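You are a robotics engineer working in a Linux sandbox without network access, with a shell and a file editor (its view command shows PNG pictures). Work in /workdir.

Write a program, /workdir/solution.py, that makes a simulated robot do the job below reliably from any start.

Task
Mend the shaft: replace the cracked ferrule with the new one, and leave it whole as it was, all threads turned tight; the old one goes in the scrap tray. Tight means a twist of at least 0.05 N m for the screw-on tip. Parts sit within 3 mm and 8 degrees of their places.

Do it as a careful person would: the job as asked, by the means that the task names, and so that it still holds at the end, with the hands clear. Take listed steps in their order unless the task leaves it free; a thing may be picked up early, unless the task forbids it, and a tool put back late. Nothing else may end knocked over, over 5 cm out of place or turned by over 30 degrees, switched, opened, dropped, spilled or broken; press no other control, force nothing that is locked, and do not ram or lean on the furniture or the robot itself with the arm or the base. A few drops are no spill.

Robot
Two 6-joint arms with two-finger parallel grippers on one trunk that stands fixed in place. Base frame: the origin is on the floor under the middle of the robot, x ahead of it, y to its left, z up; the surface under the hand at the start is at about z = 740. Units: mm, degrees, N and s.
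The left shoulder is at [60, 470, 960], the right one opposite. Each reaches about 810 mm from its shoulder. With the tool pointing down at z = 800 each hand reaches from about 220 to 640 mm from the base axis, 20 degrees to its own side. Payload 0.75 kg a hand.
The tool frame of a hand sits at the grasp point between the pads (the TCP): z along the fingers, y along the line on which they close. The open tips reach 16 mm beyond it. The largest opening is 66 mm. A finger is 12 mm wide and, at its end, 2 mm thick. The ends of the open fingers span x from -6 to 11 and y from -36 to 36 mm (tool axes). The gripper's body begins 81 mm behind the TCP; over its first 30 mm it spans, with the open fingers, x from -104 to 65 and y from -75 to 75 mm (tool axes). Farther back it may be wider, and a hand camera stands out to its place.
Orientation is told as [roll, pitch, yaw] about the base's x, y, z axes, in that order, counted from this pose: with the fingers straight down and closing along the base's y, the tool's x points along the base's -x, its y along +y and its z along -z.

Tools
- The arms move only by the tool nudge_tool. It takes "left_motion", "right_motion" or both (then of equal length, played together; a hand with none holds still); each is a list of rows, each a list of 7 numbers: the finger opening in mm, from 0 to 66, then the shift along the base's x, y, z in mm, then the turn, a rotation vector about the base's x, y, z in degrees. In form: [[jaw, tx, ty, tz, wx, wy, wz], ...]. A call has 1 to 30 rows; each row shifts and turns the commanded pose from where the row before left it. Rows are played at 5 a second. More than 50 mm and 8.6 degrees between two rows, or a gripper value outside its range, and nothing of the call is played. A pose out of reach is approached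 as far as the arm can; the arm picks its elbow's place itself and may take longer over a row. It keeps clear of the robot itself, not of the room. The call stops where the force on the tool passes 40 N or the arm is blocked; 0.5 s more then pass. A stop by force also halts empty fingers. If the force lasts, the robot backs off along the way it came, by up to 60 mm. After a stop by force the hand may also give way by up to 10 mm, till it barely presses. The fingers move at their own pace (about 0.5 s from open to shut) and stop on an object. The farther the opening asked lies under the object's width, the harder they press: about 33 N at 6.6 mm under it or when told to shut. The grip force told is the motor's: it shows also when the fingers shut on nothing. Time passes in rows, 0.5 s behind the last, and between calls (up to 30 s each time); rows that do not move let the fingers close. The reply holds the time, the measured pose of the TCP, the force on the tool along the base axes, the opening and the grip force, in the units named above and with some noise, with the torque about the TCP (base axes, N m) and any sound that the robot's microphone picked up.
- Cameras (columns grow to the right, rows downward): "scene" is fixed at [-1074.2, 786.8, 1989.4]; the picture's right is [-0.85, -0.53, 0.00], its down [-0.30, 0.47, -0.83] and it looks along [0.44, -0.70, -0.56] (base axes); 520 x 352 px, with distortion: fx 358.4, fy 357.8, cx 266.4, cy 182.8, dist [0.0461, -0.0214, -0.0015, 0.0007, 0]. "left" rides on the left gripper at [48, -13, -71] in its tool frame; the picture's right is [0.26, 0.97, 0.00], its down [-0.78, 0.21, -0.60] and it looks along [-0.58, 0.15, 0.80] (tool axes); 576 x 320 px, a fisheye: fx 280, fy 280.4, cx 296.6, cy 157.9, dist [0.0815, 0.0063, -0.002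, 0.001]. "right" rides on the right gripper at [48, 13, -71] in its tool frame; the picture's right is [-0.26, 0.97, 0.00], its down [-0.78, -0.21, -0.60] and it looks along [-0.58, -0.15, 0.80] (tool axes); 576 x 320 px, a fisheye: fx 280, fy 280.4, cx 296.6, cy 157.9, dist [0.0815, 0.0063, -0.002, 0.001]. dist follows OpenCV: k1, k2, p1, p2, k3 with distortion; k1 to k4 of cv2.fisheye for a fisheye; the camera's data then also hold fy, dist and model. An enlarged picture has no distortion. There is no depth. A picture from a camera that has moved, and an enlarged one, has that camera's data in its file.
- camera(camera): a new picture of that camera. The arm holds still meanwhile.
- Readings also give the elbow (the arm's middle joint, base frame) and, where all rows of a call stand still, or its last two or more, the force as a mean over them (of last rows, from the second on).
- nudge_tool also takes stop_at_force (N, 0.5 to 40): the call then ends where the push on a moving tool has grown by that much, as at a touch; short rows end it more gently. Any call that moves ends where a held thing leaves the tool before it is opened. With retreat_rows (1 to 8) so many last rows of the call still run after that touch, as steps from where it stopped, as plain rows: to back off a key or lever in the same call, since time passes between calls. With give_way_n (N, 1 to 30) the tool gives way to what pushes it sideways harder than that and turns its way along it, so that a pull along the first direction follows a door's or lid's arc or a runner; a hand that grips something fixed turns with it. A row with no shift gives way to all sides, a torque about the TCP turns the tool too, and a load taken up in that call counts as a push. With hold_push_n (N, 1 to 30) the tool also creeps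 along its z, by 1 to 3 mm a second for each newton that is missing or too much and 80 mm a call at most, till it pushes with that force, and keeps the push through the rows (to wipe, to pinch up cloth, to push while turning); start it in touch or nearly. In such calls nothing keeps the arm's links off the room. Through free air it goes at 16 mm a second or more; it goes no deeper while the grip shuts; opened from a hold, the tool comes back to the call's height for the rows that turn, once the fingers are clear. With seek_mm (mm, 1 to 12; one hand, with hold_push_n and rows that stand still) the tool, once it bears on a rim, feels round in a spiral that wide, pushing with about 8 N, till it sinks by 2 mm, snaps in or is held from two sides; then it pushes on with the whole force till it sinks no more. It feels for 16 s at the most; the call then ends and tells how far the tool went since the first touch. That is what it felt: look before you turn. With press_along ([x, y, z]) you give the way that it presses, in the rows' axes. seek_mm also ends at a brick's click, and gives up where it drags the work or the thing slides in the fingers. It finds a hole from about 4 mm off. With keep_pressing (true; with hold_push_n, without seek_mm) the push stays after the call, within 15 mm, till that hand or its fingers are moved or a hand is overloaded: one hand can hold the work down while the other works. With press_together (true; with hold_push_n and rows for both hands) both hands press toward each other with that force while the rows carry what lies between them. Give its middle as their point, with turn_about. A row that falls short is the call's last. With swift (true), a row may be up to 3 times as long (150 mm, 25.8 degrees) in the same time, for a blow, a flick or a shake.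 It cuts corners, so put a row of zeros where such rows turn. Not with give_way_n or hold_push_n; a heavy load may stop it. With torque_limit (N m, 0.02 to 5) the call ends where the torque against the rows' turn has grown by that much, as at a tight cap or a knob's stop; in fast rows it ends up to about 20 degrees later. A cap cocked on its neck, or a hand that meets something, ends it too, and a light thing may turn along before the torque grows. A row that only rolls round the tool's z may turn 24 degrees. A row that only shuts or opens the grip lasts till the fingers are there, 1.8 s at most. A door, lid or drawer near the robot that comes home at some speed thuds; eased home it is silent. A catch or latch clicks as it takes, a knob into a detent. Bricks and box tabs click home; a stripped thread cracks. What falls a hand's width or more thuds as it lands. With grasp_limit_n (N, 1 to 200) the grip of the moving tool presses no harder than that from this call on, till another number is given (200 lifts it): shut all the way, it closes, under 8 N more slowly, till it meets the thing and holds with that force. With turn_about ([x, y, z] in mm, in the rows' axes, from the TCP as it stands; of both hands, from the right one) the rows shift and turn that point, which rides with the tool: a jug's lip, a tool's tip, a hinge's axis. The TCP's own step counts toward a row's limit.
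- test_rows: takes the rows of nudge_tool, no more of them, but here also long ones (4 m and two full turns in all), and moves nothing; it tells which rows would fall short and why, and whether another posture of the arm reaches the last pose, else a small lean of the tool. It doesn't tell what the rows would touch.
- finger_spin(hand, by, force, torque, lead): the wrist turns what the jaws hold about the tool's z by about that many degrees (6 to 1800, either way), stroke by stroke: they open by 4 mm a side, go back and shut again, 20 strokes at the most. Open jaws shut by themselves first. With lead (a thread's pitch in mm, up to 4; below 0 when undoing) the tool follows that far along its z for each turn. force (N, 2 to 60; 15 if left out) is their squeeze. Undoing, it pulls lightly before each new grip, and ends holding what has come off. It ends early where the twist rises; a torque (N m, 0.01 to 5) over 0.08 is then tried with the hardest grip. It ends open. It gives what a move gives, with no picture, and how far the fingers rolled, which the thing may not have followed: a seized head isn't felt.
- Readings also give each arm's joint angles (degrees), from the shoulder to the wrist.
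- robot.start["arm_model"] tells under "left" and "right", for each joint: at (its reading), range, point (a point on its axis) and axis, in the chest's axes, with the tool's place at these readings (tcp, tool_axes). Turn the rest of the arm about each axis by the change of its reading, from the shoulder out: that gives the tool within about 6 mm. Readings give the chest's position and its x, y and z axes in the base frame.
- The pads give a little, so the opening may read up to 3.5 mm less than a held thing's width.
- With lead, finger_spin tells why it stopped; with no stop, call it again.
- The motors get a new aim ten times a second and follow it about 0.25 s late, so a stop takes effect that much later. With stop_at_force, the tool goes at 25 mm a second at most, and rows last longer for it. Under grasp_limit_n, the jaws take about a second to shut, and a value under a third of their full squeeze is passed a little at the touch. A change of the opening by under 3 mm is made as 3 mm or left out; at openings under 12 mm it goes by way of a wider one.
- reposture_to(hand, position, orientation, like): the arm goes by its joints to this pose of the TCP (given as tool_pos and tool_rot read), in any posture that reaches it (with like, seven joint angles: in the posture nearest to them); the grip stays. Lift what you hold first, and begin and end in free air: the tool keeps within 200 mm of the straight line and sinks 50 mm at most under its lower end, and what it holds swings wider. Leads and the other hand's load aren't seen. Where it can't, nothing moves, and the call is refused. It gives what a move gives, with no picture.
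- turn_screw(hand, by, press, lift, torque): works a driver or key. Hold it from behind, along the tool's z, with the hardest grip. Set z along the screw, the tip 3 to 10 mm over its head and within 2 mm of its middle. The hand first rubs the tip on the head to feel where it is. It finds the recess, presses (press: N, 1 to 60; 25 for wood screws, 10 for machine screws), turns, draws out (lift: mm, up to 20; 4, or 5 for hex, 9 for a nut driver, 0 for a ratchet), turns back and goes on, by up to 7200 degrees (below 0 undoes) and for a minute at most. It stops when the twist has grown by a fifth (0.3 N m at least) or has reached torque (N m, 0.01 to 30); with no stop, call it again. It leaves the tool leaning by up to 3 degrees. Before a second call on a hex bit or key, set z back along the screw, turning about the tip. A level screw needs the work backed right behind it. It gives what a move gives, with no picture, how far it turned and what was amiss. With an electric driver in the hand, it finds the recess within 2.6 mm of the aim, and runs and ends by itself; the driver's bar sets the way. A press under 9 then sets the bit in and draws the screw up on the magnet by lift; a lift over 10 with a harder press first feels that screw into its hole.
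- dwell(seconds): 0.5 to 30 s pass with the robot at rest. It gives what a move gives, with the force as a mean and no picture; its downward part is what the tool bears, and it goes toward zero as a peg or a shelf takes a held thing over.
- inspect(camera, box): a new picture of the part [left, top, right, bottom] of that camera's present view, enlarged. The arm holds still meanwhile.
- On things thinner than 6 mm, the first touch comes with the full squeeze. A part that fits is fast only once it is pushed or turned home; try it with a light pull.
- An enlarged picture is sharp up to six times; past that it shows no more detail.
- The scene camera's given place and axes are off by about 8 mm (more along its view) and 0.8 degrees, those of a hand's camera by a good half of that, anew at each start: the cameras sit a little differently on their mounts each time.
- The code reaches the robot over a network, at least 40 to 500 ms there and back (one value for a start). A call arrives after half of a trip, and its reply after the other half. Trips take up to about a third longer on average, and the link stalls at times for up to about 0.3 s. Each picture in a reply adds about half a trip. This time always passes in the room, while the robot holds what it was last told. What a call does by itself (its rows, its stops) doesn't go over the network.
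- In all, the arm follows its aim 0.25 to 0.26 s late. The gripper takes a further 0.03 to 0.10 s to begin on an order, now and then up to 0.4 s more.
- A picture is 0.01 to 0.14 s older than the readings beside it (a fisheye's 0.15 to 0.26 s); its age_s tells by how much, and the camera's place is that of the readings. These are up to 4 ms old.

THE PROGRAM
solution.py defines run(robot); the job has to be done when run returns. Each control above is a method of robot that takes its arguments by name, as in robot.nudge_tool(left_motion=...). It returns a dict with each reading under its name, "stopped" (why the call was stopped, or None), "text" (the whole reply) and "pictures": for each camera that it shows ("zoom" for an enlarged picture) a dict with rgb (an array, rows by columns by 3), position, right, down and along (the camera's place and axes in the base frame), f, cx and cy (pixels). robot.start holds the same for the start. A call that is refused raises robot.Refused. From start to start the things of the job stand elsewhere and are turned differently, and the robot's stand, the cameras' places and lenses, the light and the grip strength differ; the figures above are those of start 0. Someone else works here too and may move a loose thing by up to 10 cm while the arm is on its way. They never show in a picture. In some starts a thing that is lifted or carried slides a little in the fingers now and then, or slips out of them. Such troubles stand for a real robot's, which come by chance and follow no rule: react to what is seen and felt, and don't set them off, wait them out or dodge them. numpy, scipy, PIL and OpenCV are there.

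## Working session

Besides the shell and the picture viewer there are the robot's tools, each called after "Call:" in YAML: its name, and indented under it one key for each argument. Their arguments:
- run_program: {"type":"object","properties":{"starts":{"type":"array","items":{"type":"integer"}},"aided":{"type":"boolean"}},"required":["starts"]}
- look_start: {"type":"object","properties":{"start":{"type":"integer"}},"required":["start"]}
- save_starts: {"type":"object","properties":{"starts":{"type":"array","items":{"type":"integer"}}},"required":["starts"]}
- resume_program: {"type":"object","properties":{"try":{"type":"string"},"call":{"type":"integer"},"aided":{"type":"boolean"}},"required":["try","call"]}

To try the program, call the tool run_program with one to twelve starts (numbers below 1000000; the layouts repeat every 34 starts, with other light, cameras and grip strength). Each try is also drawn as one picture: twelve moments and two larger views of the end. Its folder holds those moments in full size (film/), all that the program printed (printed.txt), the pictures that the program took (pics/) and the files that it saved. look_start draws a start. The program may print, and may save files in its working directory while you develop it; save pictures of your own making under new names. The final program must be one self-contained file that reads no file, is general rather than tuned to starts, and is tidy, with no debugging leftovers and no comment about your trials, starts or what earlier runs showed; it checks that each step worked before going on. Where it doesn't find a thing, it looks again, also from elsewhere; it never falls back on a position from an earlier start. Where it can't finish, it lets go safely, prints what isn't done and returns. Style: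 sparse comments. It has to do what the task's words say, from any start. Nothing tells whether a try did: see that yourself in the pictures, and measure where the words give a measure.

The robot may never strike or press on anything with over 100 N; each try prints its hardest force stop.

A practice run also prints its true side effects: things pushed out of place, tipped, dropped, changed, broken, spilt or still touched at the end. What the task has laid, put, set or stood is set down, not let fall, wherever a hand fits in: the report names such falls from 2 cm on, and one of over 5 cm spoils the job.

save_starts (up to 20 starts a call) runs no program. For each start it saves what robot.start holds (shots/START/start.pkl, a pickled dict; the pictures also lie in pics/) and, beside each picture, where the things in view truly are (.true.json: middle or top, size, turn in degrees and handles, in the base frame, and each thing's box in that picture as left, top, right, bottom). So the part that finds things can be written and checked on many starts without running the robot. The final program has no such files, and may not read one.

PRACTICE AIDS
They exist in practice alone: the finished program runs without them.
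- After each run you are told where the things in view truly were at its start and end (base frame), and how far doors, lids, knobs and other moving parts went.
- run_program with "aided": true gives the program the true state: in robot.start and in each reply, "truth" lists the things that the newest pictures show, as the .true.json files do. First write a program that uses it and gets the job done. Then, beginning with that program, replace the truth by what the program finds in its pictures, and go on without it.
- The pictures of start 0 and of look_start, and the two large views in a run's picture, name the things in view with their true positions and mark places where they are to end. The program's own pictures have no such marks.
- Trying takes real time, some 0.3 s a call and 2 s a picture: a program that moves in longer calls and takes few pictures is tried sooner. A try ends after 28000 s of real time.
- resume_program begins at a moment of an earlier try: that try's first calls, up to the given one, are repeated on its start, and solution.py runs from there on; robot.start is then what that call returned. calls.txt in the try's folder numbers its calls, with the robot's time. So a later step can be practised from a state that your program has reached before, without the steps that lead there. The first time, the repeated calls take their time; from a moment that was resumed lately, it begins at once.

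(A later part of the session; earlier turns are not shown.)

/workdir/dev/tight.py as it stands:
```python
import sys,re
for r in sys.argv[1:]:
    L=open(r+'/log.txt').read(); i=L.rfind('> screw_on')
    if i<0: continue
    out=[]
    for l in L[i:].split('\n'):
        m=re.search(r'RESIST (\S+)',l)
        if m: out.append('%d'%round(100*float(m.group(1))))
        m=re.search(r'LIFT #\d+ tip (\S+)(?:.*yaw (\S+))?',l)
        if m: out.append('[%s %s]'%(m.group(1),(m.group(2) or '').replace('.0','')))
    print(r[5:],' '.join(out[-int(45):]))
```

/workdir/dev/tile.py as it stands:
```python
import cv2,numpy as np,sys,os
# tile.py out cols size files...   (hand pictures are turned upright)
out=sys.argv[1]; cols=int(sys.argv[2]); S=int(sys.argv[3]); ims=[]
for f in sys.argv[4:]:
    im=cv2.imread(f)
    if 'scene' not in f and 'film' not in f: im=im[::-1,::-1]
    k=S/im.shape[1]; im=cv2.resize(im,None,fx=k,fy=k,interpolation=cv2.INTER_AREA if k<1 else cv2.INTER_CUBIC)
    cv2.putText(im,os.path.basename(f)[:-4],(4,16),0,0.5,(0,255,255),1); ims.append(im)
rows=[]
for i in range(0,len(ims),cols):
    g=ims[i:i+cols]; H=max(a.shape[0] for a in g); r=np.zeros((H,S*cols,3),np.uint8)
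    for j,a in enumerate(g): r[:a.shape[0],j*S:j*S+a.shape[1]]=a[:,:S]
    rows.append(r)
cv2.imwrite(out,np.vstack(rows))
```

View /workdir/runs/045_start205/film.png

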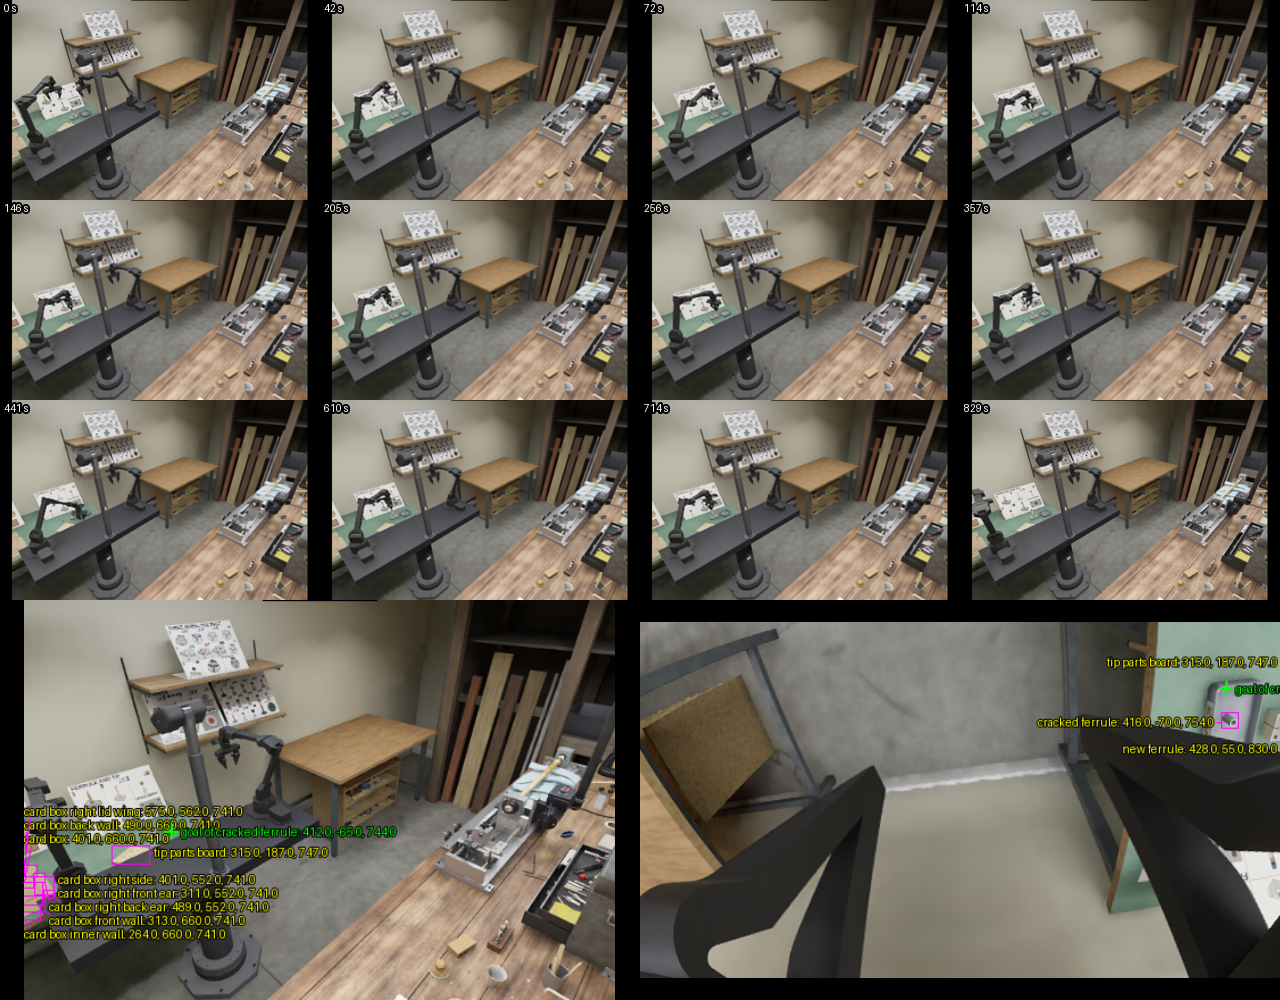

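```bash
cd /workdir && f=$(ls runs/045_start205/v*_lift.jpg | tail -1); python3 dev/tile.py /tmp/a.png 1 400 $f; sed -n 557,929p runs/045_start207/log.txt | grep "RESIST\|LIFT" | awk '{ if ($1=="RESIST") printf "%s ", $2; else printf "| %s lift %s\n", $2, $4 }' | cut -c1-200; python3 dev/tight.py runs/045_* | cut -c1-200
```

```text
0.026 | #428 lift 4.0
0.005 | #434 lift 3.73
-0.007 | #439 lift 3.47
-0.008 | #445 lift 3.19
0.008 | #451 lift 2.9
-0.011 | #458 lift 2.68
0.012 | #463 lift 2.39
-0.014 | #469 lift 2.14
0.008 | #474 lift 1.88
0.007 | #481 lift 1.59
0.021 -0.008 -0.052 -0.003 -0.023 0.023 | #495 lift 1.36
-0.032 -0.008 -0.013 0.004 -0.044 -0.014 | #509 lift 1.07
-0.057 -0.005 -0.042 0.041 -0.006 0.011 | #521 lift 0.82
-0.013 0.032 -0.006 -0.017 0.022 0.058 | #533 lift 0.54
-0.008 -0.049 -0.013 -0.023 -0.023 0.012 | #544 lift 0.27
-0.042 0.027 -0.002 -0.062 -0.003 0.040 | #555 lift -0.02
-0.005 -0.002 0.019 -0.016 -0.004 -0.003 | #567 lift -0.26
0.014 -0.030 -0.009 -0.018 -0.003 0.040 | #578 lift -0.48
0.071 0.096 0.053 0.041 0.060 0.024 0.071 0.074 0.038 0.043 0.074 | #594 lift -0.44
0.113 0.044 0.019 0.006 0.054 0.093 0.025 0.089 | #608 lift -0.55
0.101 0.097 0.097 0.068 0.126 | #622 lift -0.27
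045_start200 -1 0 -1 -1 3 0 0 2 5 0 6 [0.98 ] 2 3 2 -1 4 3 1 1 -1 4 0 -1 [0.42 ] 3 0 5 2 5 -1 0 3 1 -2 1 3 [-0.11 ] 9 9 9 6 8 11 [-0.06 ]
045_start201 1 3 0 4 0 1 2 2 2 5 4 3 [0.39 ] 1 0 4 3 -1 0 1 0 2 -3 1 1 [0.0 ] 0 1 5 0 2 4 5 2 -1 1 4 0 [-0.44 ] 5 14 13 13 11 [-0.45 ]
045_start202 0 1 0 2 -3 0 3 2 1 0 1 3 [0.79 ] 2 -1 4 0 3 4 -3 3 0 5 1 0 [0.21 ] 1 3 4 -2 0 5 5 0 1 5 0 4 [-0.34 ] 3 11 13 14 13 [-0.36 ]
045_start203 1 -2 -1 -3 [0.37 ] -3 -3 -2 -1 2 4 [0.13 ] 1 -3 -2 2 0 2 [-0.13 ] -2 -2 -1 -1 -3 -2 [-0.37 ] -1 -2 -3 -1 -7 -1 [-0.53 ] -4 2 -3 2 -2 6 [-0.8 ] 13 11 14 11 [-0.32 ]
045_start204 2 [0.95 ] 3 -4 2 -3 -3 1 [0.67 ] -4 -2 -3 -2 -2 -1 [0.39 ] -1 1 2 -2 -5 2 [0.15 ] 3 -2 2 -1 1 2 [-0.15 ] -4 0 -4 -4 -1 8 [-0.31 ] 7 9 8 12 7 5 9 [-0.77 ]
045_start205 0 2 0 -3 -4 0 -2 2 2 2 [0.82 ] 2 -2 -1 -1 1 2 2 -1 1 0 0 3 [0.33 ] 0 4 -3 2 3 6 1 -2 0 5 -1 5 [-0.18 ] 1 10 6 6 10 10 11 [-0.34 ]
045_start206 0 0 2 0 -1 -1 0 0 3 -4 1 2 [0.74 ] -1 2 2 -4 1 1 0 4 -1 2 -2 -1 [0.2 ] 3 1 2 -3 2 2 1 0 2 3 2 -1 [-0.24 ] 5 10 11 13 13 [-0.24 ]
045_start207 -6 0 4 [-0.02 ] 0 0 2 -2 0 0 [-0.26 ] 1 -3 -1 -2 0 4 [-0.48 ] 7 10 5 4 6 2 7 7 4 4 7 [-0.44 ] 11 4 2 1 5 9 2 9 [-0.55 ] 10 10 10 7 13 [-0.27 ]
045_start208 0 0 3 5 -1 4 4 -4 3 -3 3 [0.51 ] 0 3 -1 -1 3 4 -1 0 3 0 2 5 [-0.16 ] 0 0 1 -3 0 0 2 0 4 0 1 4 [-0.46 ] 3 5 12 12 10 9 [-0.4 ]
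045_start209 [4.43 ] 3 [3.87 ] 1 [3.36 ] 3 [2.81 ] 0 [2.23 ] 2 [1.73 ] 0 [1.22 ] 4 -3 4 5 -1 0 0 0 1 2 -1 2 [0.71 ] 0 -2 0 -1 4 3 -1 2 3 1 3 0 [0.23 ] 5 10 12 11 14 [-0.64 ]
045_start210 4 1 0 1 -2 0 4 4 0 -3 3 [-0.01 ] 1 1 -1 -2 0 3 0 -1 -1 1 4 4 [-0.21 ] -1 0 4 0 -1 -1 2 0 1 3 5 1 [-0.44 ] 0 2 11 13 11 15 [-0.24 ]
045_start211 4 1 1 1 -1 3 -1 4 4 -1 -1 [1.06 ] 4 1 0 2 -3 4 3 4 2 3 5 1 [0.68 ] 1 3 2 3 -1 -1 -1 0 2 3 3 3 [0.18 ] 5 9 9 9 13 15 [-0.69 ]
```

View /tmp/a.png

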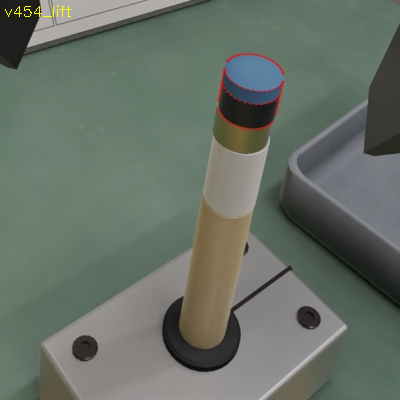

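Call:
run_program:
  starts: [212,213,214,215,216,217,218,219,220,221,222,223]

```text
start 212: the program ran to its end; ended at 619 s after 415 calls; force stops 0; side effects: none; picture: runs/046_start212/film.png
truly, at the start (base frame, mm): new ferrule middle [429.0, 61.0, 759.0], turned -36.0 degrees; brass collar middle [428.0, -145.0, 844.0], turned -90.0 degrees; screw-on tip middle [428.0, -145.0, 854.0], turned -90.0 degrees; cracked ferrule middle [428.0, -145.0, 830.0], turned -90.0 degrees; scrap top [312.0, -167.0, 744.0], turned -110.0 degrees; tip parts board middle [378.0, 17.0, 747.0], turned -83.0 degrees; scrap tray middle [312.0, -167.0, 752.0], turned -110.0 degrees; green tip tin middle [388.0, 250.0, 749.0], turned -90.0 degrees; ferrule leaflet middle [615.0, -63.0, 873.0], turned -82.0 degrees; card box right front ear middle [311.0, 352.0, 741.0], turned to -0.0 degrees (shut 90.0, open 0.0); card box right side middle [401.0, 352.0, 741.0], turned to 0.0 degrees (shut 90.0, open 0.0); card box right back ear middle [489.0, 352.0, 741.0], turned to 0.0 degrees (shut 90.0, open 0.0)
truly, at the end (base frame, mm): new ferrule middle [428.0, -145.0, 830.0], turned 23.0 degrees; brass collar middle [428.0, -145.0, 844.0], turned 29.0 degrees; screw-on tip middle [428.0, -145.0, 854.0], turned 117.0 degrees; cracked ferrule middle [314.0, -168.0, 754.0], turned 15.0 degrees; scrap top [312.0, -167.0, 744.0], turned -110.0 degrees; card box wall top middle [288.0, 460.0, 741.0], turned to -0.0 degrees (shut 90.0, open 0.0); card box inner wall middle [264.0, 460.0, 741.0], turned to 0.0 degrees (shut 90.0, open 0.0); card box front wall middle [313.0, 460.0, 741.0], turned to -0.0 degrees (shut 90.0, open 0.0); card box right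 front ear middle [311.0, 352.0, 741.0], turned to -0.0 degrees (shut 90.0, open 0.0); card box middle [401.0, 460.0, 741.0], turned -90.0 degrees; card box right side middle [401.0, 352.0, 741.0], turned to 0.0 degrees (shut 90.0, open 0.0); card box left front ear middle [311.0, 568.0, 741.0], turned to -0.0 degrees (shut 90.0, open 0.0); card box left side middle [402.0, 568.0, 741.0], turned to 0.0 degrees (shut 90.0, open 0.0); green tip tin middle [388.0, 250.0, 749.0], turned -90.0 degrees; card box back wall middle [490.0, 460.0, 741.0], turned to -0.0 degrees (shut 90.0, open 0.0); card box right back ear middle [489.0, 352.0, 741.0], turned to 0.0 degrees (shut 90.0, open 0.0)
truly, parts that move: card box right front ear turns from 90 (shut) to 0 (open) degrees: -0 at the start, -0 to -0 on the way, -0 at the end; card box right side turns from 90 (shut) to 0 (open) degrees: 0 at the start, 0 to 0 on the way, 0 at the end; card box right back ear turns from 90 (shut) to 0 (open) degrees: 0 at the start, 0 to 0 on the way, 0 at the end; card box front wall turns from 90 (shut) to 0 (open) degrees: -0 at the start, -0 to -0 on the way, -0 at the end; card box wall top turns from 90 (shut) to 0 (open) degrees: -0 at the start, -0 to -0 on the way, -0 at the end; card box inner wall turns from 90 (shut) to 0 (open) degrees: 0 at the start, 0 to 0 on the way, 0 at the end; card box left front ear turns from 90 (shut) to 0 (open) degrees: -0 at the start, -0 to -0 on the way, -0 at the end; card box left side turns from 90 (shut) to 0 (open) degrees: 0 at the start, 0 to 0 on the way, 0 at the end
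The shaft is mended and the cracked ferrule is in the scrap tray.
calls 415 sim 619.5 cpu 27

start 213: the program ran to its end; ended at 747 s after 430 calls; force stops 0; side effects: none; picture: runs/046_start213/film.png
truly, at the start (base frame, mm): new ferrule middle [441.0, -89.0, 750.0], turned 10.0 degrees; brass collar middle [378.0, -95.0, 844.0], turned -90.0 degrees; screw-on tip middle [378.0, -95.0, 854.0], turned -90.0 degrees; cracked ferrule middle [378.0, -95.0, 830.0], turned -90.0 degrees; scrap top [391.0, -253.0, 744.0], turned -105.0 degrees; tip parts board middle [270.0, -24.0, 747.0], turned -119.0 degrees; ferrule leaflet middle [595.0, -114.0, 873.0], turned -96.0 degrees; tip press leaflet middle [698.0, -603.0, 1253.0], turned -90.0 degrees; green tip tin middle [338.0, 300.0, 749.0], turned -90.0 degrees; scrap tray middle [391.0, -253.0, 752.0], turned -105.0 degrees
truly, at the end (base frame, mm): new ferrule middle [378.0, -95.0, 830.0], turned -82.0 degrees; brass collar middle [378.0, -95.0, 844.0], turned -20.0 degrees; screw-on tip middle [378.0, -95.0, 854.0], turned 125.0 degrees; cracked ferrule middle [396.0, -258.0, 754.0], turned -150.0 degrees; scrap top [391.0, -253.0, 744.0], turned -105.0 degrees; card box right front ear middle [261.0, 402.0, 741.0], turned to -0.0 degrees (shut 90.0, open 0.0); card box right side middle [351.0, 402.0, 741.0], turned to 0.0 degrees (shut 90.0, open 0.0); card box front wall middle [263.0, 510.0, 741.0], turned to -0.0 degrees (shut 90.0, open 0.0); card box wall top middle [238.0, 510.0, 741.0], turned to -0.0 degrees (shut 90.0, open 0.0); card box inner wall middle [214.0, 510.0, 741.0], turned to 0.0 degrees (shut 90.0, open 0.0); green tip tin middle [338.0, 300.0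, 749.0], turned -90.0 degrees; card box middle [352.0, 510.0, 741.0], turned -90.0 degrees; card box right back ear middle [439.0, 402.0, 741.0], turned to 0.0 degrees (shut 90.0, open 0.0); scrap tray middle [391.0, -253.0, 752.0], turned -105.0 degrees; card box back wall middle [440.0, 510.0, 741.0], turned to -0.0 degrees (shut 90.0, open 0.0); card box left front ear middle [261.0, 618.0, 741.0], turned to -0.0 degrees (shut 90.0, open 0.0)
truly, parts that move: card box right side turns from 90 (shut) to 0 (open) degrees: 0 at the start, 0 to 0 on the way, 0 at the end; card box right front ear turns from 90 (shut) to 0 (open) degrees: -0 at the start, -0 to -0 on the way, -0 at the end; card box right back ear turns from 90 (shut) to 0 (open) degrees: 0 at the start, 0 to 0 on the way, 0 at the end; card box right lid wing turns from 90 (shut) to 0 (open) degrees: 0 at the start, 0 to 0 on the way, 0 at the end; card box front wall turns from 90 (shut) to 0 (open) degrees: -0 at the start, -0 to -0 on the way, -0 at the end; card box wall top turns from 90 (shut) to 0 (open) degrees: -0 at the start, -0 to -0 on the way, -0 at the end; card box inner wall turns from 90 (shut) to 0 (open) degrees: 0 at the start, 0 to 0 on the way, 0 at the end; card box back wall turns from 90 (shut) to 0 (open) degrees: -0 at the start, -0 to -0 on the way, -0 at the end
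#222 trouble: the collar is no longer where it was
The shaft is mended and the cracked ferrule is in the scrap tray.
calls 430 sim 746.6 cpu 34

start 214: the program ran to its end; ended at 621 s after 422 calls; force stops 0; side effects: none; picture: runs/046_start214/film.png
truly, at the start (base frame, mm): new ferrule middle [530.0, 119.0, 750.0], turned 91.0 degrees; scrap top [314.0, -74.0, 744.0], turned -66.0 degrees; scrap tray middle [314.0, -74.0, 752.0], turned -66.0 degrees; tip parts board middle [328.0, 223.0, 747.0], turned -69.0 degrees; green tip tin middle [388.0, 450.0, 749.0], turned -90.0 degrees
truly, at the end (base frame, mm): new ferrule middle [428.0, 55.0, 830.0], turned 121.0 degrees; brass collar middle [428.0, 54.0, 844.0], turned -92.0 degrees; screw-on tip middle [428.0, 55.0, 854.0], turned 53.0 degrees; cracked ferrule middle [317.0, -77.0, 754.0], turned -103.0 degrees; scrap top [314.0, -74.0, 744.0], turned -66.0 degrees; green tip tin middle [388.0, 450.0, 749.0], turned -90.0 degrees; card box right front ear middle [311.0, 552.0, 741.0], turned to -0.0 degrees (shut 90.0, open 0.0); card box right side middle [402.0, 552.0, 741.0], turned to 0.0 degrees (shut 90.0, open 0.0); tip parts board middle [328.0, 223.0, 747.0], turned -69.0 degrees; card box wall top middle [288.0, 660.0, 741.0], turned to -0.0 degrees (shut 90.0, open 0.0); card box inner wall middle [264.0, 660.0, 741.0], turned to 0.0 degrees (shut 90.0, open 0.0); card box front wall middle [313.0, 660.0, 741.0], turned to -0.0 degrees (shut 90.0, open 0.0); card box right back ear middle [489.0, 552.0, 741.0], turned to 0.0 degrees (shut 90.0, open 0.0); card box middle [402.0, 660.0, 741.0], turned -90.0 degrees; card box back wall middle [490.0, 660.0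, 741.0], turned to -0.0 degrees (shut 90.0, open 0.0)
truly, parts that move: card box right back ear turns from 90 (shut) to 0 (open) degrees: 0 at the start, 0 to 0 on the way, 0 at the end; card box right lid wing turns from 90 (shut) to 0 (open) degrees: 0 at the start, 0 to 0 on the way, 0 at the end; card box right side turns from 90 (shut) to 0 (open) degrees: 0 at the start, 0 to 0 on the way, 0 at the end; card box right front ear turns from 90 (shut) to 0 (open) degrees: -0 at the start, -0 to -0 on the way, -0 at the end; card box wall top turns from 90 (shut) to 0 (open) degrees: -0 at the start, -0 to -0 on the way, -0 at the end; card box inner wall turns from 90 (shut) to 0 (open) degrees: 0 at the start, 0 to 0 on the way, 0 at the end; card box front wall turns from 90 (shut) to 0 (open) degrees: -0 at the start, -0 to -0 on the way, -0 at the end; card box back wall turns from 90 (shut) to 0 (open) degrees: -0 at the start, -0 to -0 on the way, -0 at the end
The shaft is mended and the cracked ferrule is in the scrap tray.
calls 422 sim 621.4 cpu 27

start 215: the program ran to its end; ended at 763 s after 465 calls; force stops 0; side effects: none; picture: runs/046_start215/film.png
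truly, at the start (base frame, mm): new ferrule middle [397.0, 203.0, 746.0], turned 90.0 degrees; brass collar middle [378.0, -45.0, 844.0], turned -90.0 degrees; screw-on tip middle [378.0, -45.0, 854.0], turned -90.0 degrees; cracked ferrule middle [378.0, -45.0, 830.0], turned -90.0 degrees; scrap top [362.0, -182.0, 744.0], turned 112.0 degrees; scrap tray middle [362.0, -182.0, 752.0], turned 112.0 degrees; tip parts board middle [376.0, 113.0, 747.0], turned -90.0 degrees; ferrule leaflet middle [629.0, -39.0, 873.0], turned -88.0 degrees; green tip tin middle [338.0, 350.0, 749.0], turned -90.0 degrees; card box right side middle [351.0, 452.0, 741.0], turned to 0.0 degrees (shut 90.0, open 0.0); card box right front ear middle [261.0, 452.0, 741.0], turned to -0.0 degrees (shut 90.0, open 0.0)
truly, at the end (base frame, mm): new ferrule middle [378.0, -45.0, 830.0], turned 17.0 degrees; brass collar middle [378.0, -45.0, 844.0], turned -118.0 degrees; screw-on tip middle [378.0, -45.0, 854.0], turned 125.0 degrees; cracked ferrule middle [364.0, -186.0, 754.0], turned -120.0 degrees; scrap top [362.0, -182.0, 744.0], turned 112.0 degrees; green tip tin middle [338.0, 350.0, 749.0], turned -90.0 degrees; card box right side middle [351.0, 452.0, 741.0], turned to 0.0 degrees (shut 90.0, open 0.0); scrap tray middle [362.0, -182.0, 752.0], turned 112.0 degrees; card box lid middle [523.0, 560.0, 741.0], turned to -0.0 degrees (shut 90.0, open 0.0)
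truly, parts that move: card box right side turns from 90 (shut) to 0 (open) degrees: 0 at the start, 0 to 0 on the way, 0 at the end; card box right front ear turns from 90 (shut) to 0 (open) degrees: -0 at the start, -0 to -0 on the way, -0 at the end; card box right back ear turns from 90 (shut) to 0 (open) degrees: 0 at the start, 0 to 0 on the way, 0 at the end; card box front wall turns from 90 (shut) to 0 (open) degrees: -0 at the start, -0 to -0 on the way, -0 at the end; card box wall top turns from 90 (shut) to 0 (open) degrees: -0 at the start, -0 to -0 on the way, -0 at the end; card box inner wall turns from 90 (shut) to 0 (open) degrees: 0 at the start, 0 to 0 on the way, 0 at the end; card box back wall turns from 90 (shut) to 0 (open) degrees: -0 at the start, -0 to -0 on the way, -0 at the end; card box right lid wing turns from 90 (shut) to 0 (open) degrees: 0 at the start, 0 to 0 on the way, 0 at the end
#257 trouble: the collar is no longer where it was
The shaft is mended and the cracked ferrule is in the scrap tray.
calls 465 sim 763.0 cpu 56

start 216: the program ran to its end; ended at 562 s after 331 calls; force stops 0; side effects: none; picture: runs/046_start216/film.png
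truly, at the start (base frame, mm): new ferrule middle [451.0, 127.0, 750.0], turned -81.0 degrees; brass collar middle [378.0, 55.0, 844.0], turned -90.0 degrees; screw-on tip middle [378.0, 55.0, 854.0], turned -90.0 degrees; cracked ferrule middle [378.0, 55.0, 830.0], turned -90.0 degrees; scrap top [366.0, -100.0, 744.0], turned -70.0 degrees; tip parts board middle [335.0, 189.0, 747.0], turned -64.0 degrees; scrap tray middle [366.0, -100.0, 752.0], turned -70.0 degrees; green tip tin middle [338.0, 450.0, 749.0], turned -90.0 degrees; ferrule leaflet middle [651.0, 35.0, 873.0], turned -86.0 degrees; card box right side middle [352.0, 552.0, 741.0], turned to 0.0 degrees (shut 90.0, open 0.0)
truly, at the end (base frame, mm): new ferrule middle [378.0, 55.0, 830.0], turned -66.0 degrees; brass collar middle [378.0, 55.0, 844.0], turned -60.0 degrees; screw-on tip middle [180.0, 97.0, 746.0], turned 15.0 degrees; cracked ferrule middle [368.0, -105.0, 754.0], turned -90.0 degrees; scrap top [366.0, -100.0, 744.0], turned -70.0 degrees; tip parts board middle [335.0, 189.0, 747.0], turned -64.0 degrees; scrap tray middle [366.0, -100.0, 752.0], turned -70.0 degrees; green tip tin middle [338.0, 450.0, 749.0], turned -90.0 degrees; tip press leaflet middle [698.0, -453.0, 1253.0], turned -90.0 degrees
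truly, parts that move: card box right side turns from 90 (shut) to 0 (open) degrees: 0 at the start, 0 to 0 on the way, 0 at the end; card box right front ear turns from 90 (shut) to 0 (open) degrees: -0 at the start, -0 to -0 on the way, -0 at the end; card box right back ear turns from 90 (shut) to 0 (open) degrees: 0 at the start, 0 to 0 on the way, 0 at the end; card box right lid wing turns from 90 (shut) to 0 (open) degrees: 0 at the start, 0 to 0 on the way, 0 at the end
#273 trouble: the tip is no longer where it was
#316 trouble: the left arm stopped: it fell short
#317 trouble: the left arm stopped: it fell short
#318 trouble: the left arm stopped: it fell short
#319 trouble: the left arm stopped: it fell short
#320 trouble: the left arm stopped: it fell short
#321 trouble: the left arm stopped: it fell short
#322 trouble: the left arm stopped: it fell short
Stopped: the left arm stopped: it fell short. Not done: screw the tip on tight, check the scrap tray.
#323 trouble: the left arm stopped: it fell short
#331 trouble: the left arm stopped: it fell short
calls 331 sim 561.9 cpu 33

start 217: the program ran to its end; ended at 796 s after 477 calls; force stops 0; side effects: none; picture: runs/046_start217/film.png
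truly, at the start (base frame, mm): new ferrule middle [474.0, -8.0, 750.0], turned -50.0 degrees; brass collar middle [428.0, 55.0, 844.0], turned -90.0 degrees; screw-on tip middle [428.0, 55.0, 854.0], turned -90.0 degrees; cracked ferrule middle [428.0, 55.0, 830.0], turned -90.0 degrees; scrap top [332.0, -86.0, 744.0], turned -62.0 degrees; scrap tray middle [332.0, -86.0, 752.0], turned -62.0 degrees; tip parts board middle [412.0, 233.0, 747.0], turned -121.0 degrees; ferrule leaflet middle [623.0, 182.0, 873.0], turned -88.0 degrees; green tip tin middle [388.0, 450.0, 749.0], turned -90.0 degrees
truly, at the end (base frame, mm): new ferrule middle [428.0, 54.0, 830.0], turned -170.0 degrees; brass collar middle [428.0, 54.0, 844.0], turned -90.0 degrees; screw-on tip middle [428.0, 55.0, 854.0], turned 114.0 degrees; cracked ferrule middle [333.0, -94.0, 754.0], turned -105.0 degrees; scrap top [332.0, -86.0, 744.0], turned -62.0 degrees; green tip tin middle [388.0, 450.0, 749.0], turned -90.0 degrees; card box right front ear middle [311.0, 552.0, 741.0], turned to -0.0 degrees (shut 90.0, open 0.0); card box right side middle [402.0, 552.0, 741.0], turned to 0.0 degrees (shut 90.0, open 0.0); tip parts board middle [412.0, 233.0, 747.0], turned -121.0 degrees; card box right back ear middle [489.0, 552.0, 741.0], turned to 0.0 degrees (shut 90.0, open 0.0); card box wall top middle [288.0, 660.0, 741.0], turned to -0.0 degrees (shut 90.0, open 0.0); card box front wall middle [313.0, 660.0, 741.0], turned to -0.0 degrees (shut 90.0, open 0.0); card box inner wall middle [264.0, 660.0, 741.0], turned to 0.0 degrees (shut 90.0, open 0.0); card box middle [402.0, 660.0, 741.0], turned -90.0 degrees; card box back wall middle [490.0, 660.0, 741.0], turned to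 -0.0 degrees (shut 90.0, open 0.0); card box right lid wing middle [575.0, 562.0, 741.0], turned to 0.0 degrees (shut 90.0, open 0.0)
truly, parts that move: card box right front ear turns from 90 (shut) to 0 (open) degrees: -0 at the start, -0 to -0 on the way, -0 at the end; card box right side turns from 90 (shut) to 0 (open) degrees: 0 at the start, 0 to 0 on the way, 0 at the end; card box right back ear turns from 90 (shut) to 0 (open) degrees: 0 at the start, 0 to 0 on the way, 0 at the end; card box right lid wing turns from 90 (shut) to 0 (open) degrees: 0 at the start, 0 to 0 on the way, 0 at the end; card box wall top turns from 90 (shut) to 0 (open) degrees: -0 at the start, -0 to -0 on the way, -0 at the end; card box front wall turns from 90 (shut) to 0 (open) degrees: -0 at the start, -0 to -0 on the way, -0 at the end; card box inner wall turns from 90 (shut) to 0 (open) degrees: 0 at the start, 0 to 0 on the way, 0 at the end; card box back wall turns from 90 (shut) to 0 (open) degrees: -0 at the start, -0 to -0 on the way, -0 at the end
The shaft is mended and the cracked ferrule is in the scrap tray.
calls 477 sim 796.2 cpu 36

start 218: the program ran to its end; ended at 984 s after 556 calls; force stops 0; side effects: none; picture: runs/046_start218/film.png
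truly, at the start (base frame, mm): new ferrule middle [308.0, 164.0, 759.0], turned 66.0 degrees; brass collar middle [428.0, -45.0, 844.0], turned -90.0 degrees; screw-on tip middle [428.0, -45.0, 854.0], turned -90.0 degrees; cracked ferrule middle [428.0, -45.0, 830.0], turned -90.0 degrees; scrap top [345.0, -153.0, 744.0], turned -121.0 degrees; scrap tray middle [345.0, -153.0, 752.0], turned -121.0 degrees; tip parts board middle [315.0, 111.0, 747.0], turned -62.0 degrees; ferrule leaflet middle [600.0, 81.0, 873.0], turned -92.0 degrees; green tip tin middle [388.0, 350.0, 749.0], turned -90.0 degrees
truly, at the end (base frame, mm): new ferrule middle [428.0, -45.0, 830.0], turned 12.0 degrees; brass collar middle [428.0, -45.0, 844.0], turned -92.0 degrees; screw-on tip middle [428.0, -45.0, 854.0], turned 152.0 degrees; cracked ferrule middle [345.0, -156.0, 754.0], turned -165.0 degrees; scrap top [345.0, -153.0, 744.0], turned -121.0 degrees; card box right front ear middle [311.0, 452.0, 741.0], turned to -0.0 degrees (shut 90.0, open 0.0); green tip tin middle [388.0, 350.0, 749.0], turned -90.0 degrees; card box right side middle [401.0, 452.0, 741.0], turned to 0.0 degrees (shut 90.0, open 0.0); card box wall top middle [288.0, 560.0, 741.0], turned to -0.0 degrees (shut 90.0, open 0.0); card box inner wall middle [264.0, 560.0, 741.0], turned to 0.0 degrees (shut 90.0, open 0.0); card box front wall middle [313.0, 560.0, 741.0], turned to -0.0 degrees (shut 90.0, open 0.0); card box middle [402.0, 560.0, 741.0], turned -90.0 degrees; card box right back ear middle [489.0, 452.0, 741.0], turned to 0.0 degrees (shut 90.0, open 0.0); card box left front ear middle [311.0, 668.0, 741.0], turned to -0.0 degrees (shut 90.0, open 0.0); card box back wall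 middle [490.0, 560.0, 741.0], turned to -0.0 degrees (shut 90.0, open 0.0); scrap tray middle [345.0, -153.0, 752.0], turned -121.0 degrees
truly, parts that move: card box right front ear turns from 90 (shut) to 0 (open) degrees: -0 at the start, -0 to -0 on the way, -0 at the end; card box right side turns from 90 (shut) to 0 (open) degrees: 0 at the start, 0 to 0 on the way, 0 at the end; card box right back ear turns from 90 (shut) to 0 (open) degrees: 0 at the start, 0 to 0 on the way, 0 at the end; card box wall top turns from 90 (shut) to 0 (open) degrees: -0 at the start, -0 to -0 on the way, -0 at the end; card box inner wall turns from 90 (shut) to 0 (open) degrees: 0 at the start, 0 to 0 on the way, 0 at the end; card box front wall turns from 90 (shut) to 0 (open) degrees: -0 at the start, -0 to -0 on the way, -0 at the end; card box left front ear turns from 90 (shut) to 0 (open) degrees: -0 at the start, -0 to -0 on the way, -0 at the end; card box back wall turns from 90 (shut) to 0 (open) degrees: -0 at the start, -0 to -0 on the way, -0 at the end
#318 trouble: the tip is no longer where it was
The shaft is mended and the cracked ferrule is in the scrap tray.
calls 556 sim 983.5 cpu 38

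start 219: the program ran to its end; ended at 915 s after 545 calls; force stops 0; side effects: none; picture: runs/046_start219/film.png
truly, at the start (base frame, mm): new ferrule middle [478.0, 92.0, 750.0], turned -179.0 degrees; brass collar middle [428.0, -45.0, 844.0], turned -90.0 degrees; screw-on tip middle [428.0, -45.0, 854.0], turned -90.0 degrees; cracked ferrule middle [428.0, -45.0, 830.0], turned -90.0 degrees; scrap top [339.0, -176.0, 744.0], turned -68.0 degrees; tip parts board middle [327.0, 70.0, 747.0], turned -118.0 degrees; scrap tray middle [339.0, -176.0, 752.0], turned -68.0 degrees; green tip tin middle [388.0, 350.0, 749.0], turned -90.0 degrees; ferrule leaflet middle [662.0, 4.0, 873.0], turned -77.0 degrees
truly, at the end (base frame, mm): new ferrule middle [428.0, -45.0, 830.0], turned 22.0 degrees; brass collar middle [428.0, -45.0, 844.0], turned -105.0 degrees; screw-on tip middle [428.0, -45.0, 854.0], turned -2.0 degrees; cracked ferrule middle [341.0, -178.0, 754.0], turned -105.0 degrees; scrap top [339.0, -176.0, 744.0], turned -68.0 degrees; card box front wall middle [313.0, 560.0, 741.0], turned to -0.0 degrees (shut 90.0, open 0.0); card box middle [401.0, 560.0, 741.0], turned -90.0 degrees; scrap tray middle [339.0, -176.0, 752.0], turned -68.0 degrees; card box left side middle [401.0, 668.0, 741.0], turned to 0.0 degrees (shut 90.0, open 0.0)
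truly, parts that move: card box right front ear turns from 90 (shut) to 0 (open) degrees: -0 at the start, -0 to -0 on the way, -0 at the end; card box right side turns from 90 (shut) to 0 (open) degrees: 0 at the start, 0 to 0 on the way, 0 at the end; card box right back ear turns from 90 (shut) to 0 (open) degrees: 0 at the start, 0 to 0 on the way, 0 at the end; card box wall top turns from 90 (shut) to 0 (open) degrees: -0 at the start, -0 to -0 on the way, -0 at the end; card box inner wall turns from 90 (shut) to 0 (open) degrees: 0 at the start, 0 to 0 on the way, 0 at the end; card box front wall turns from 90 (shut) to 0 (open) degrees: -0 at the start, -0 to -0 on the way, -0 at the end; card box left front ear turns from 90 (shut) to 0 (open) degrees: -0 at the start, -0 to -0 on the way, -0 at the end; card box back wall turns from 90 (shut) to 0 (open) degrees: -0 at the start, -0 to -0 on the way, -0 at the end
#218 trouble: the new ferrule is no longer where it was
The shaft is mended and the cracked ferrule is in the scrap tray.
calls 545 sim 915.3 cpu 48

start 220: the program ran to its end; ended at 748 s after 434 calls; force stops 0; side effects: none; picture: runs/046_start220/film.png
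truly, at the start (base frame, mm): new ferrule middle [293.0, 125.0, 750.0], turned 37.0 degrees; brass collar middle [428.0, 105.0, 844.0], turned -90.0 degrees; screw-on tip middle [428.0, 105.0, 854.0], turned -90.0 degrees; cracked ferrule middle [428.0, 105.0, 830.0], turned -90.0 degrees; scrap top [449.0, 9.0, 744.0], turned 0.0 degrees; scrap tray middle [449.0, 9.0, 752.0], turned 0.0 degrees; tip parts board middle [326.0, 281.0, 747.0], turned -100.0 degrees; green tip tin middle [388.0, 500.0, 749.0], turned -90.0 degrees; ferrule leaflet middle [649.0, 135.0, 873.0], turned -86.0 degrees; card box right side middle [402.0, 602.0, 741.0], turned to 0.0 degrees (shut 90.0, open 0.0); card box right back ear middle [489.0, 602.0, 741.0], turned to 0.0 degrees (shut 90.0, open 0.0); card box right front ear middle [311.0, 602.0, 741.0], turned to -0.0 degrees (shut 90.0, open 0.0); card box right lid wing middle [575.0, 612.0, 741.0], turned to 0.0 degrees (shut 90.0, open 0.0)
truly, at the end (base frame, mm): new ferrule middle [428.0, 105.0, 830.0], turned 37.0 degrees; brass collar middle [428.0, 105.0, 844.0], turned -93.0 degrees; screw-on tip middle [428.0, 105.0, 854.0], turned 116.0 degrees; cracked ferrule middle [453.0, 10.0, 754.0], turned -74.0 degrees; scrap top [449.0, 9.0, 744.0], turned 0.0 degrees; tip parts board middle [326.0, 281.0, 747.0], turned -100.0 degrees; card box right front ear middle [311.0, 602.0, 741.0], turned to -0.0 degrees (shut 90.0, open 0.0); card box right side middle [402.0, 602.0, 741.0], turned to 0.0 degrees (shut 90.0, open 0.0); card box right back ear middle [489.0, 602.0, 741.0], turned to 0.0 degrees (shut 90.0, open 0.0); card box front wall middle [313.0, 710.0, 741.0], turned to -0.0 degrees (shut 90.0,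 open 0.0); card box wall top middle [288.0, 710.0, 741.0], turned to -0.0 degrees (shut 90.0, open 0.0); card box inner wall middle [264.0, 710.0, 741.0], turned to 0.0 degrees (shut 90.0, open 0.0); card box middle [402.0, 710.0, 741.0], turned -90.0 degrees
truly, parts that move: card box right side turns from 90 (shut) to 0 (open) degrees: 0 at the start, 0 to 0 on the way, 0 at the end; card box right back ear turns from 90 (shut) to 0 (open) degrees: 0 at the start, 0 to 0 on the way, 0 at the end; card box right front ear turns from 90 (shut) to 0 (open) degrees: -0 at the start, -0 to -0 on the way, -0 at the end; card box right lid wing turns from 90 (shut) to 0 (open) degrees: 0 at the start, 0 to 0 on the way, 0 at the end; card box front wall turns from 90 (shut) to 0 (open) degrees: -0 at the start, -0 to -0 on the way, -0 at the end; card box wall top turns from 90 (shut) to 0 (open) degrees: -0 at the start, -0 to -0 on the way, -0 at the end; card box inner wall turns from 90 (shut) to 0 (open) degrees: 0 at the start, 0 to 0 on the way, 0 at the end
The shaft is mended and the cracked ferrule is in the scrap tray.
calls 434 sim 747.7 cpu 29

start 221: the program ran to its end; ended at 809 s after 488 calls; force stops 0; side effects: none; picture: runs/046_start221/film.png
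truly, at the start (base frame, mm): new ferrule middle [336.0, 195.0, 750.0], turned 20.0 degrees; scrap top [314.0, -171.0, 744.0], turned -72.0 degrees; scrap tray middle [314.0, -171.0, 752.0], turned -72.0 degrees; tip parts board middle [347.0, 114.0, 747.0], turned -80.0 degrees; ferrule leaflet middle [622.0, 27.0, 873.0], turned -98.0 degrees; green tip tin middle [388.0, 350.0, 749.0], turned -90.0 degrees
truly, at the end (base frame, mm): new ferrule middle [428.0, -45.0, 830.0], turned -75.0 degrees; brass collar middle [428.0, -45.0, 844.0], turned -90.0 degrees; screw-on tip middle [428.0, -45.0, 854.0], turned 122.0 degrees; cracked ferrule middle [317.0, -170.0, 754.0], turned -104.0 degrees; scrap top [315.0, -171.0, 744.0], turned -72.0 degrees; green tip tin middle [388.0, 350.0, 749.0], turned -90.0 degrees; card box right side middle [401.0, 452.0, 741.0], turned to 0.0 degrees (shut 90.0, open 0.0); scrap tray middle [315.0, -171.0, 752.0], turned -72.0 degrees
truly, parts that move: card box right front ear turns from 90 (shut) to 0 (open) degrees: -0 at the start, -0 to -0 on the way, -0 at the end; card box right side turns from 90 (shut) to 0 (open) degrees: 0 at the start, 0 to 0 on the way, 0 at the end; card box right back ear turns from 90 (shut) to 0 (open) degrees: 0 at the start, 0 to 0 on the way, 0 at the end; card box wall top turns from 90 (shut) to 0 (open) degrees: -0 at the start, -0 to -0 on the way, -0 at the end; card box inner wall turns from 90 (shut) to 0 (open) degrees: 0 at the start, 0 to 0 on the way, 0 at the end; card box front wall turns from 90 (shut) to 0 (open) degrees: -0 at the start, -0 to -0 on the way, -0 at the end; card box left front ear turns from 90 (shut) to 0 (open) degrees: -0 at the start, -0 to -0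 on the way, -0 at the end; card box back wall turns from 90 (shut) to 0 (open) degrees: -0 at the start, -0 to -0 on the way, -0 at the end
#212 trouble: something is in the left arm's way
The shaft is mended and the cracked ferrule is in the scrap tray.
calls 488 sim 809.1 cpu 44

start 222: the program ran to its end; ended at 650 s after 436 calls; force stops 0; side effects: none; picture: runs/046_start222/film.png
truly, at the start (base frame, mm): new ferrule middle [500.0, 16.0, 750.0], turned -72.0 degrees; brass collar middle [428.0, -45.0, 844.0], turned -90.0 degrees; screw-on tip middle [428.0, -45.0, 854.0], turned -90.0 degrees; cracked ferrule middle [428.0, -45.0, 830.0], turned -90.0 degrees; scrap top [348.0, -93.0, 744.0], turned 7.0 degrees; tip parts board middle [334.0, 98.0, 747.0], turned -85.0 degrees; scrap tray middle [348.0, -93.0, 752.0], turned 7.0 degrees; green tip tin middle [388.0, 350.0, 749.0], turned -90.0 degrees; ferrule leaflet middle [663.0, 10.0, 873.0], turned -80.0 degrees; card box right front ear middle [311.0, 452.0, 741.0], turned to -0.0 degrees (shut 90.0, open 0.0); card box right side middle [401.0, 452.0, 741.0], turned to 0.0 degrees (shut 90.0, open 0.0)
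truly, at the end (base frame, mm): new ferrule middle [428.0, -45.0, 830.0], turned -103.0 degrees; brass collar middle [428.0, -45.0, 844.0], turned -92.0 degrees; screw-on tip middle [428.0, -45.0, 854.0], turned -164.0 degrees; cracked ferrule middle [350.0, -92.0, 754.0], turned -45.0 degrees; scrap top [348.0, -92.0, 744.0], turned 7.0 degrees; card box right front ear middle [311.0, 452.0, 741.0], turned to -0.0 degrees (shut 90.0, open 0.0); green tip tin middle [388.0, 350.0, 749.0], turned -90.0 degrees; card box right side middle [401.0, 452.0, 741.0], turned to 0.0 degrees (shut 90.0, open 0.0); card box wall top middle [288.0, 560.0, 741.0], turned to -0.0 degrees (shut 90.0, open 0.0); card box inner wall middle [264.0, 560.0, 741.0], turned to 0.0 degrees (shut 90.0, open 0.0); card box front wall middle [313.0, 560.0, 741.0], turned to -0.0 degrees (shut 90.0, open 0.0); card box middle [402.0, 560.0, 741.0], turned -90.0 degrees; card box right back ear middle [489.0, 452.0, 741.0], turned to 0.0 degrees (shut 90.0, open 0.0); card box left front ear middle [311.0, 668.0, 741.0], turned to -0.0 degrees (shut 90.0, open 0.0); card box back wall middle [490.0, 560.0, 741.0], turned to -0.0 degrees (shut 90.0, open 0.0); card box left side middle [402.0, 668.0, 741.0], turned to 0.0 degrees (shut 90.0, open 0.0)
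truly, parts that move: card box right front ear turns from 90 (shut) to 0 (open) degrees: -0 at the start, -0 to -0 on the way, -0 at the end; card box right side turns from 90 (shut) to 0 (open) degrees: 0 at the start, 0 to 0 on the way, 0 at the end; card box right back ear turns from 90 (shut) to 0 (open) degrees: 0 at the start, 0 to 0 on the way, 0 at the end; card box wall top turns from 90 (shut) to 0 (open) degrees: -0 at the start, -0 to -0 on the way, -0 at the end; card box inner wall turns from 90 (shut) to 0 (open) degrees: 0 at the start, 0 to 0 on the way, 0 at the end; card box front wall turns from 90 (shut) to 0 (open) degrees: -0 at the start, -0 to -0 on the way, -0 at the end; card box left front ear turns from 90 (shut) to 0 (open) degrees: -0 at the start, -0 to -0 on the way, -0 at the end; card box back wall turns from 90 (shut) to 0 (open) degrees: -0 at the start, -0 to -0 on the way, -0 at the end
The shaft is mended and the cracked ferrule is in the scrap tray.
calls 436 sim 649.5 cpu 27

start 223: the program ran to its end; ended at 720 s after 410 calls; force stops 0; side effects: none; picture: runs/046_start223/film.png
truly, at the start (base frame, mm): new ferrule middle [306.0, 59.0, 750.0], turned -54.0 degrees; scrap top [559.0, 50.0, 744.0], turned -93.0 degrees; tip parts board middle [443.0, 244.0, 747.0], turned -80.0 degrees; scrap tray middle [559.0, 50.0, 752.0], turned -93.0 degrees
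truly, at the end (base frame, mm): new ferrule middle [478.0, 104.0, 830.0], turned -106.0 degrees; brass collar middle [478.0, 104.0, 844.0], turned -108.0 degrees; screw-on tip middle [478.0, 105.0, 854.0], turned 122.0 degrees; cracked ferrule middle [573.0, 48.0, 754.0], turned -104.0 degrees; scrap top [559.0, 50.0, 744.0], turned -93.0 degrees; green tip tin middle [438.0, 500.0, 749.0], turned -90.0 degrees; card box right front ear middle [361.0, 602.0, 741.0], turned to -0.0 degrees (shut 90.0, open 0.0); tip parts board middle [443.0, 244.0, 747.0], turned -80.0 degrees; card box right side middle [452.0, 602.0, 741.0], turned to 0.0 degrees (shut 90.0, open 0.0); card box inner wall middle [314.0, 710.0, 741.0], turned to 0.0 degrees (shut 90.0, open 0.0); card box wall top middle [338.0, 710.0, 741.0], turned to -0.0 degrees (shut 90.0, open 0.0); card box front wall middle [363.0, 710.0, 741.0], turned to -0.0 degrees (shut 90.0, open 0.0); card box right back ear middle [539.0, 602.0, 741.0], turned to 0.0 degrees (shut 90.0, open 0.0)
truly, parts that move: card box right front ear turns from 90 (shut) to 0 (open) degrees: -0 at the start, -0 to -0 on the way, -0 at the end; card box right side turns from 90 (shut) to 0 (open) degrees: 0 at the start, 0 to 0 on the way, 0 at the end; card box inner wall turns from 90 (shut) to 0 (open) degrees: 0 at the start, 0 to 0 on the way, 0 at the end; card box wall top turns from 90 (shut) to 0 (open) degrees: -0 at the start, -0 to -0 on the way, -0 at the end; card box front wall turns from 90 (shut) to 0 (open) degrees: -0 at the start, -0 to -0 on the way, -0 at the end; card box right back ear turns from 90 (shut) to 0 (open) degrees: 0 at the start, 0 to 0 on the way, 0 at the end
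The shaft is mended and the cracked ferrule is in the scrap tray.
calls 410 sim 720.0 cpu 28
```

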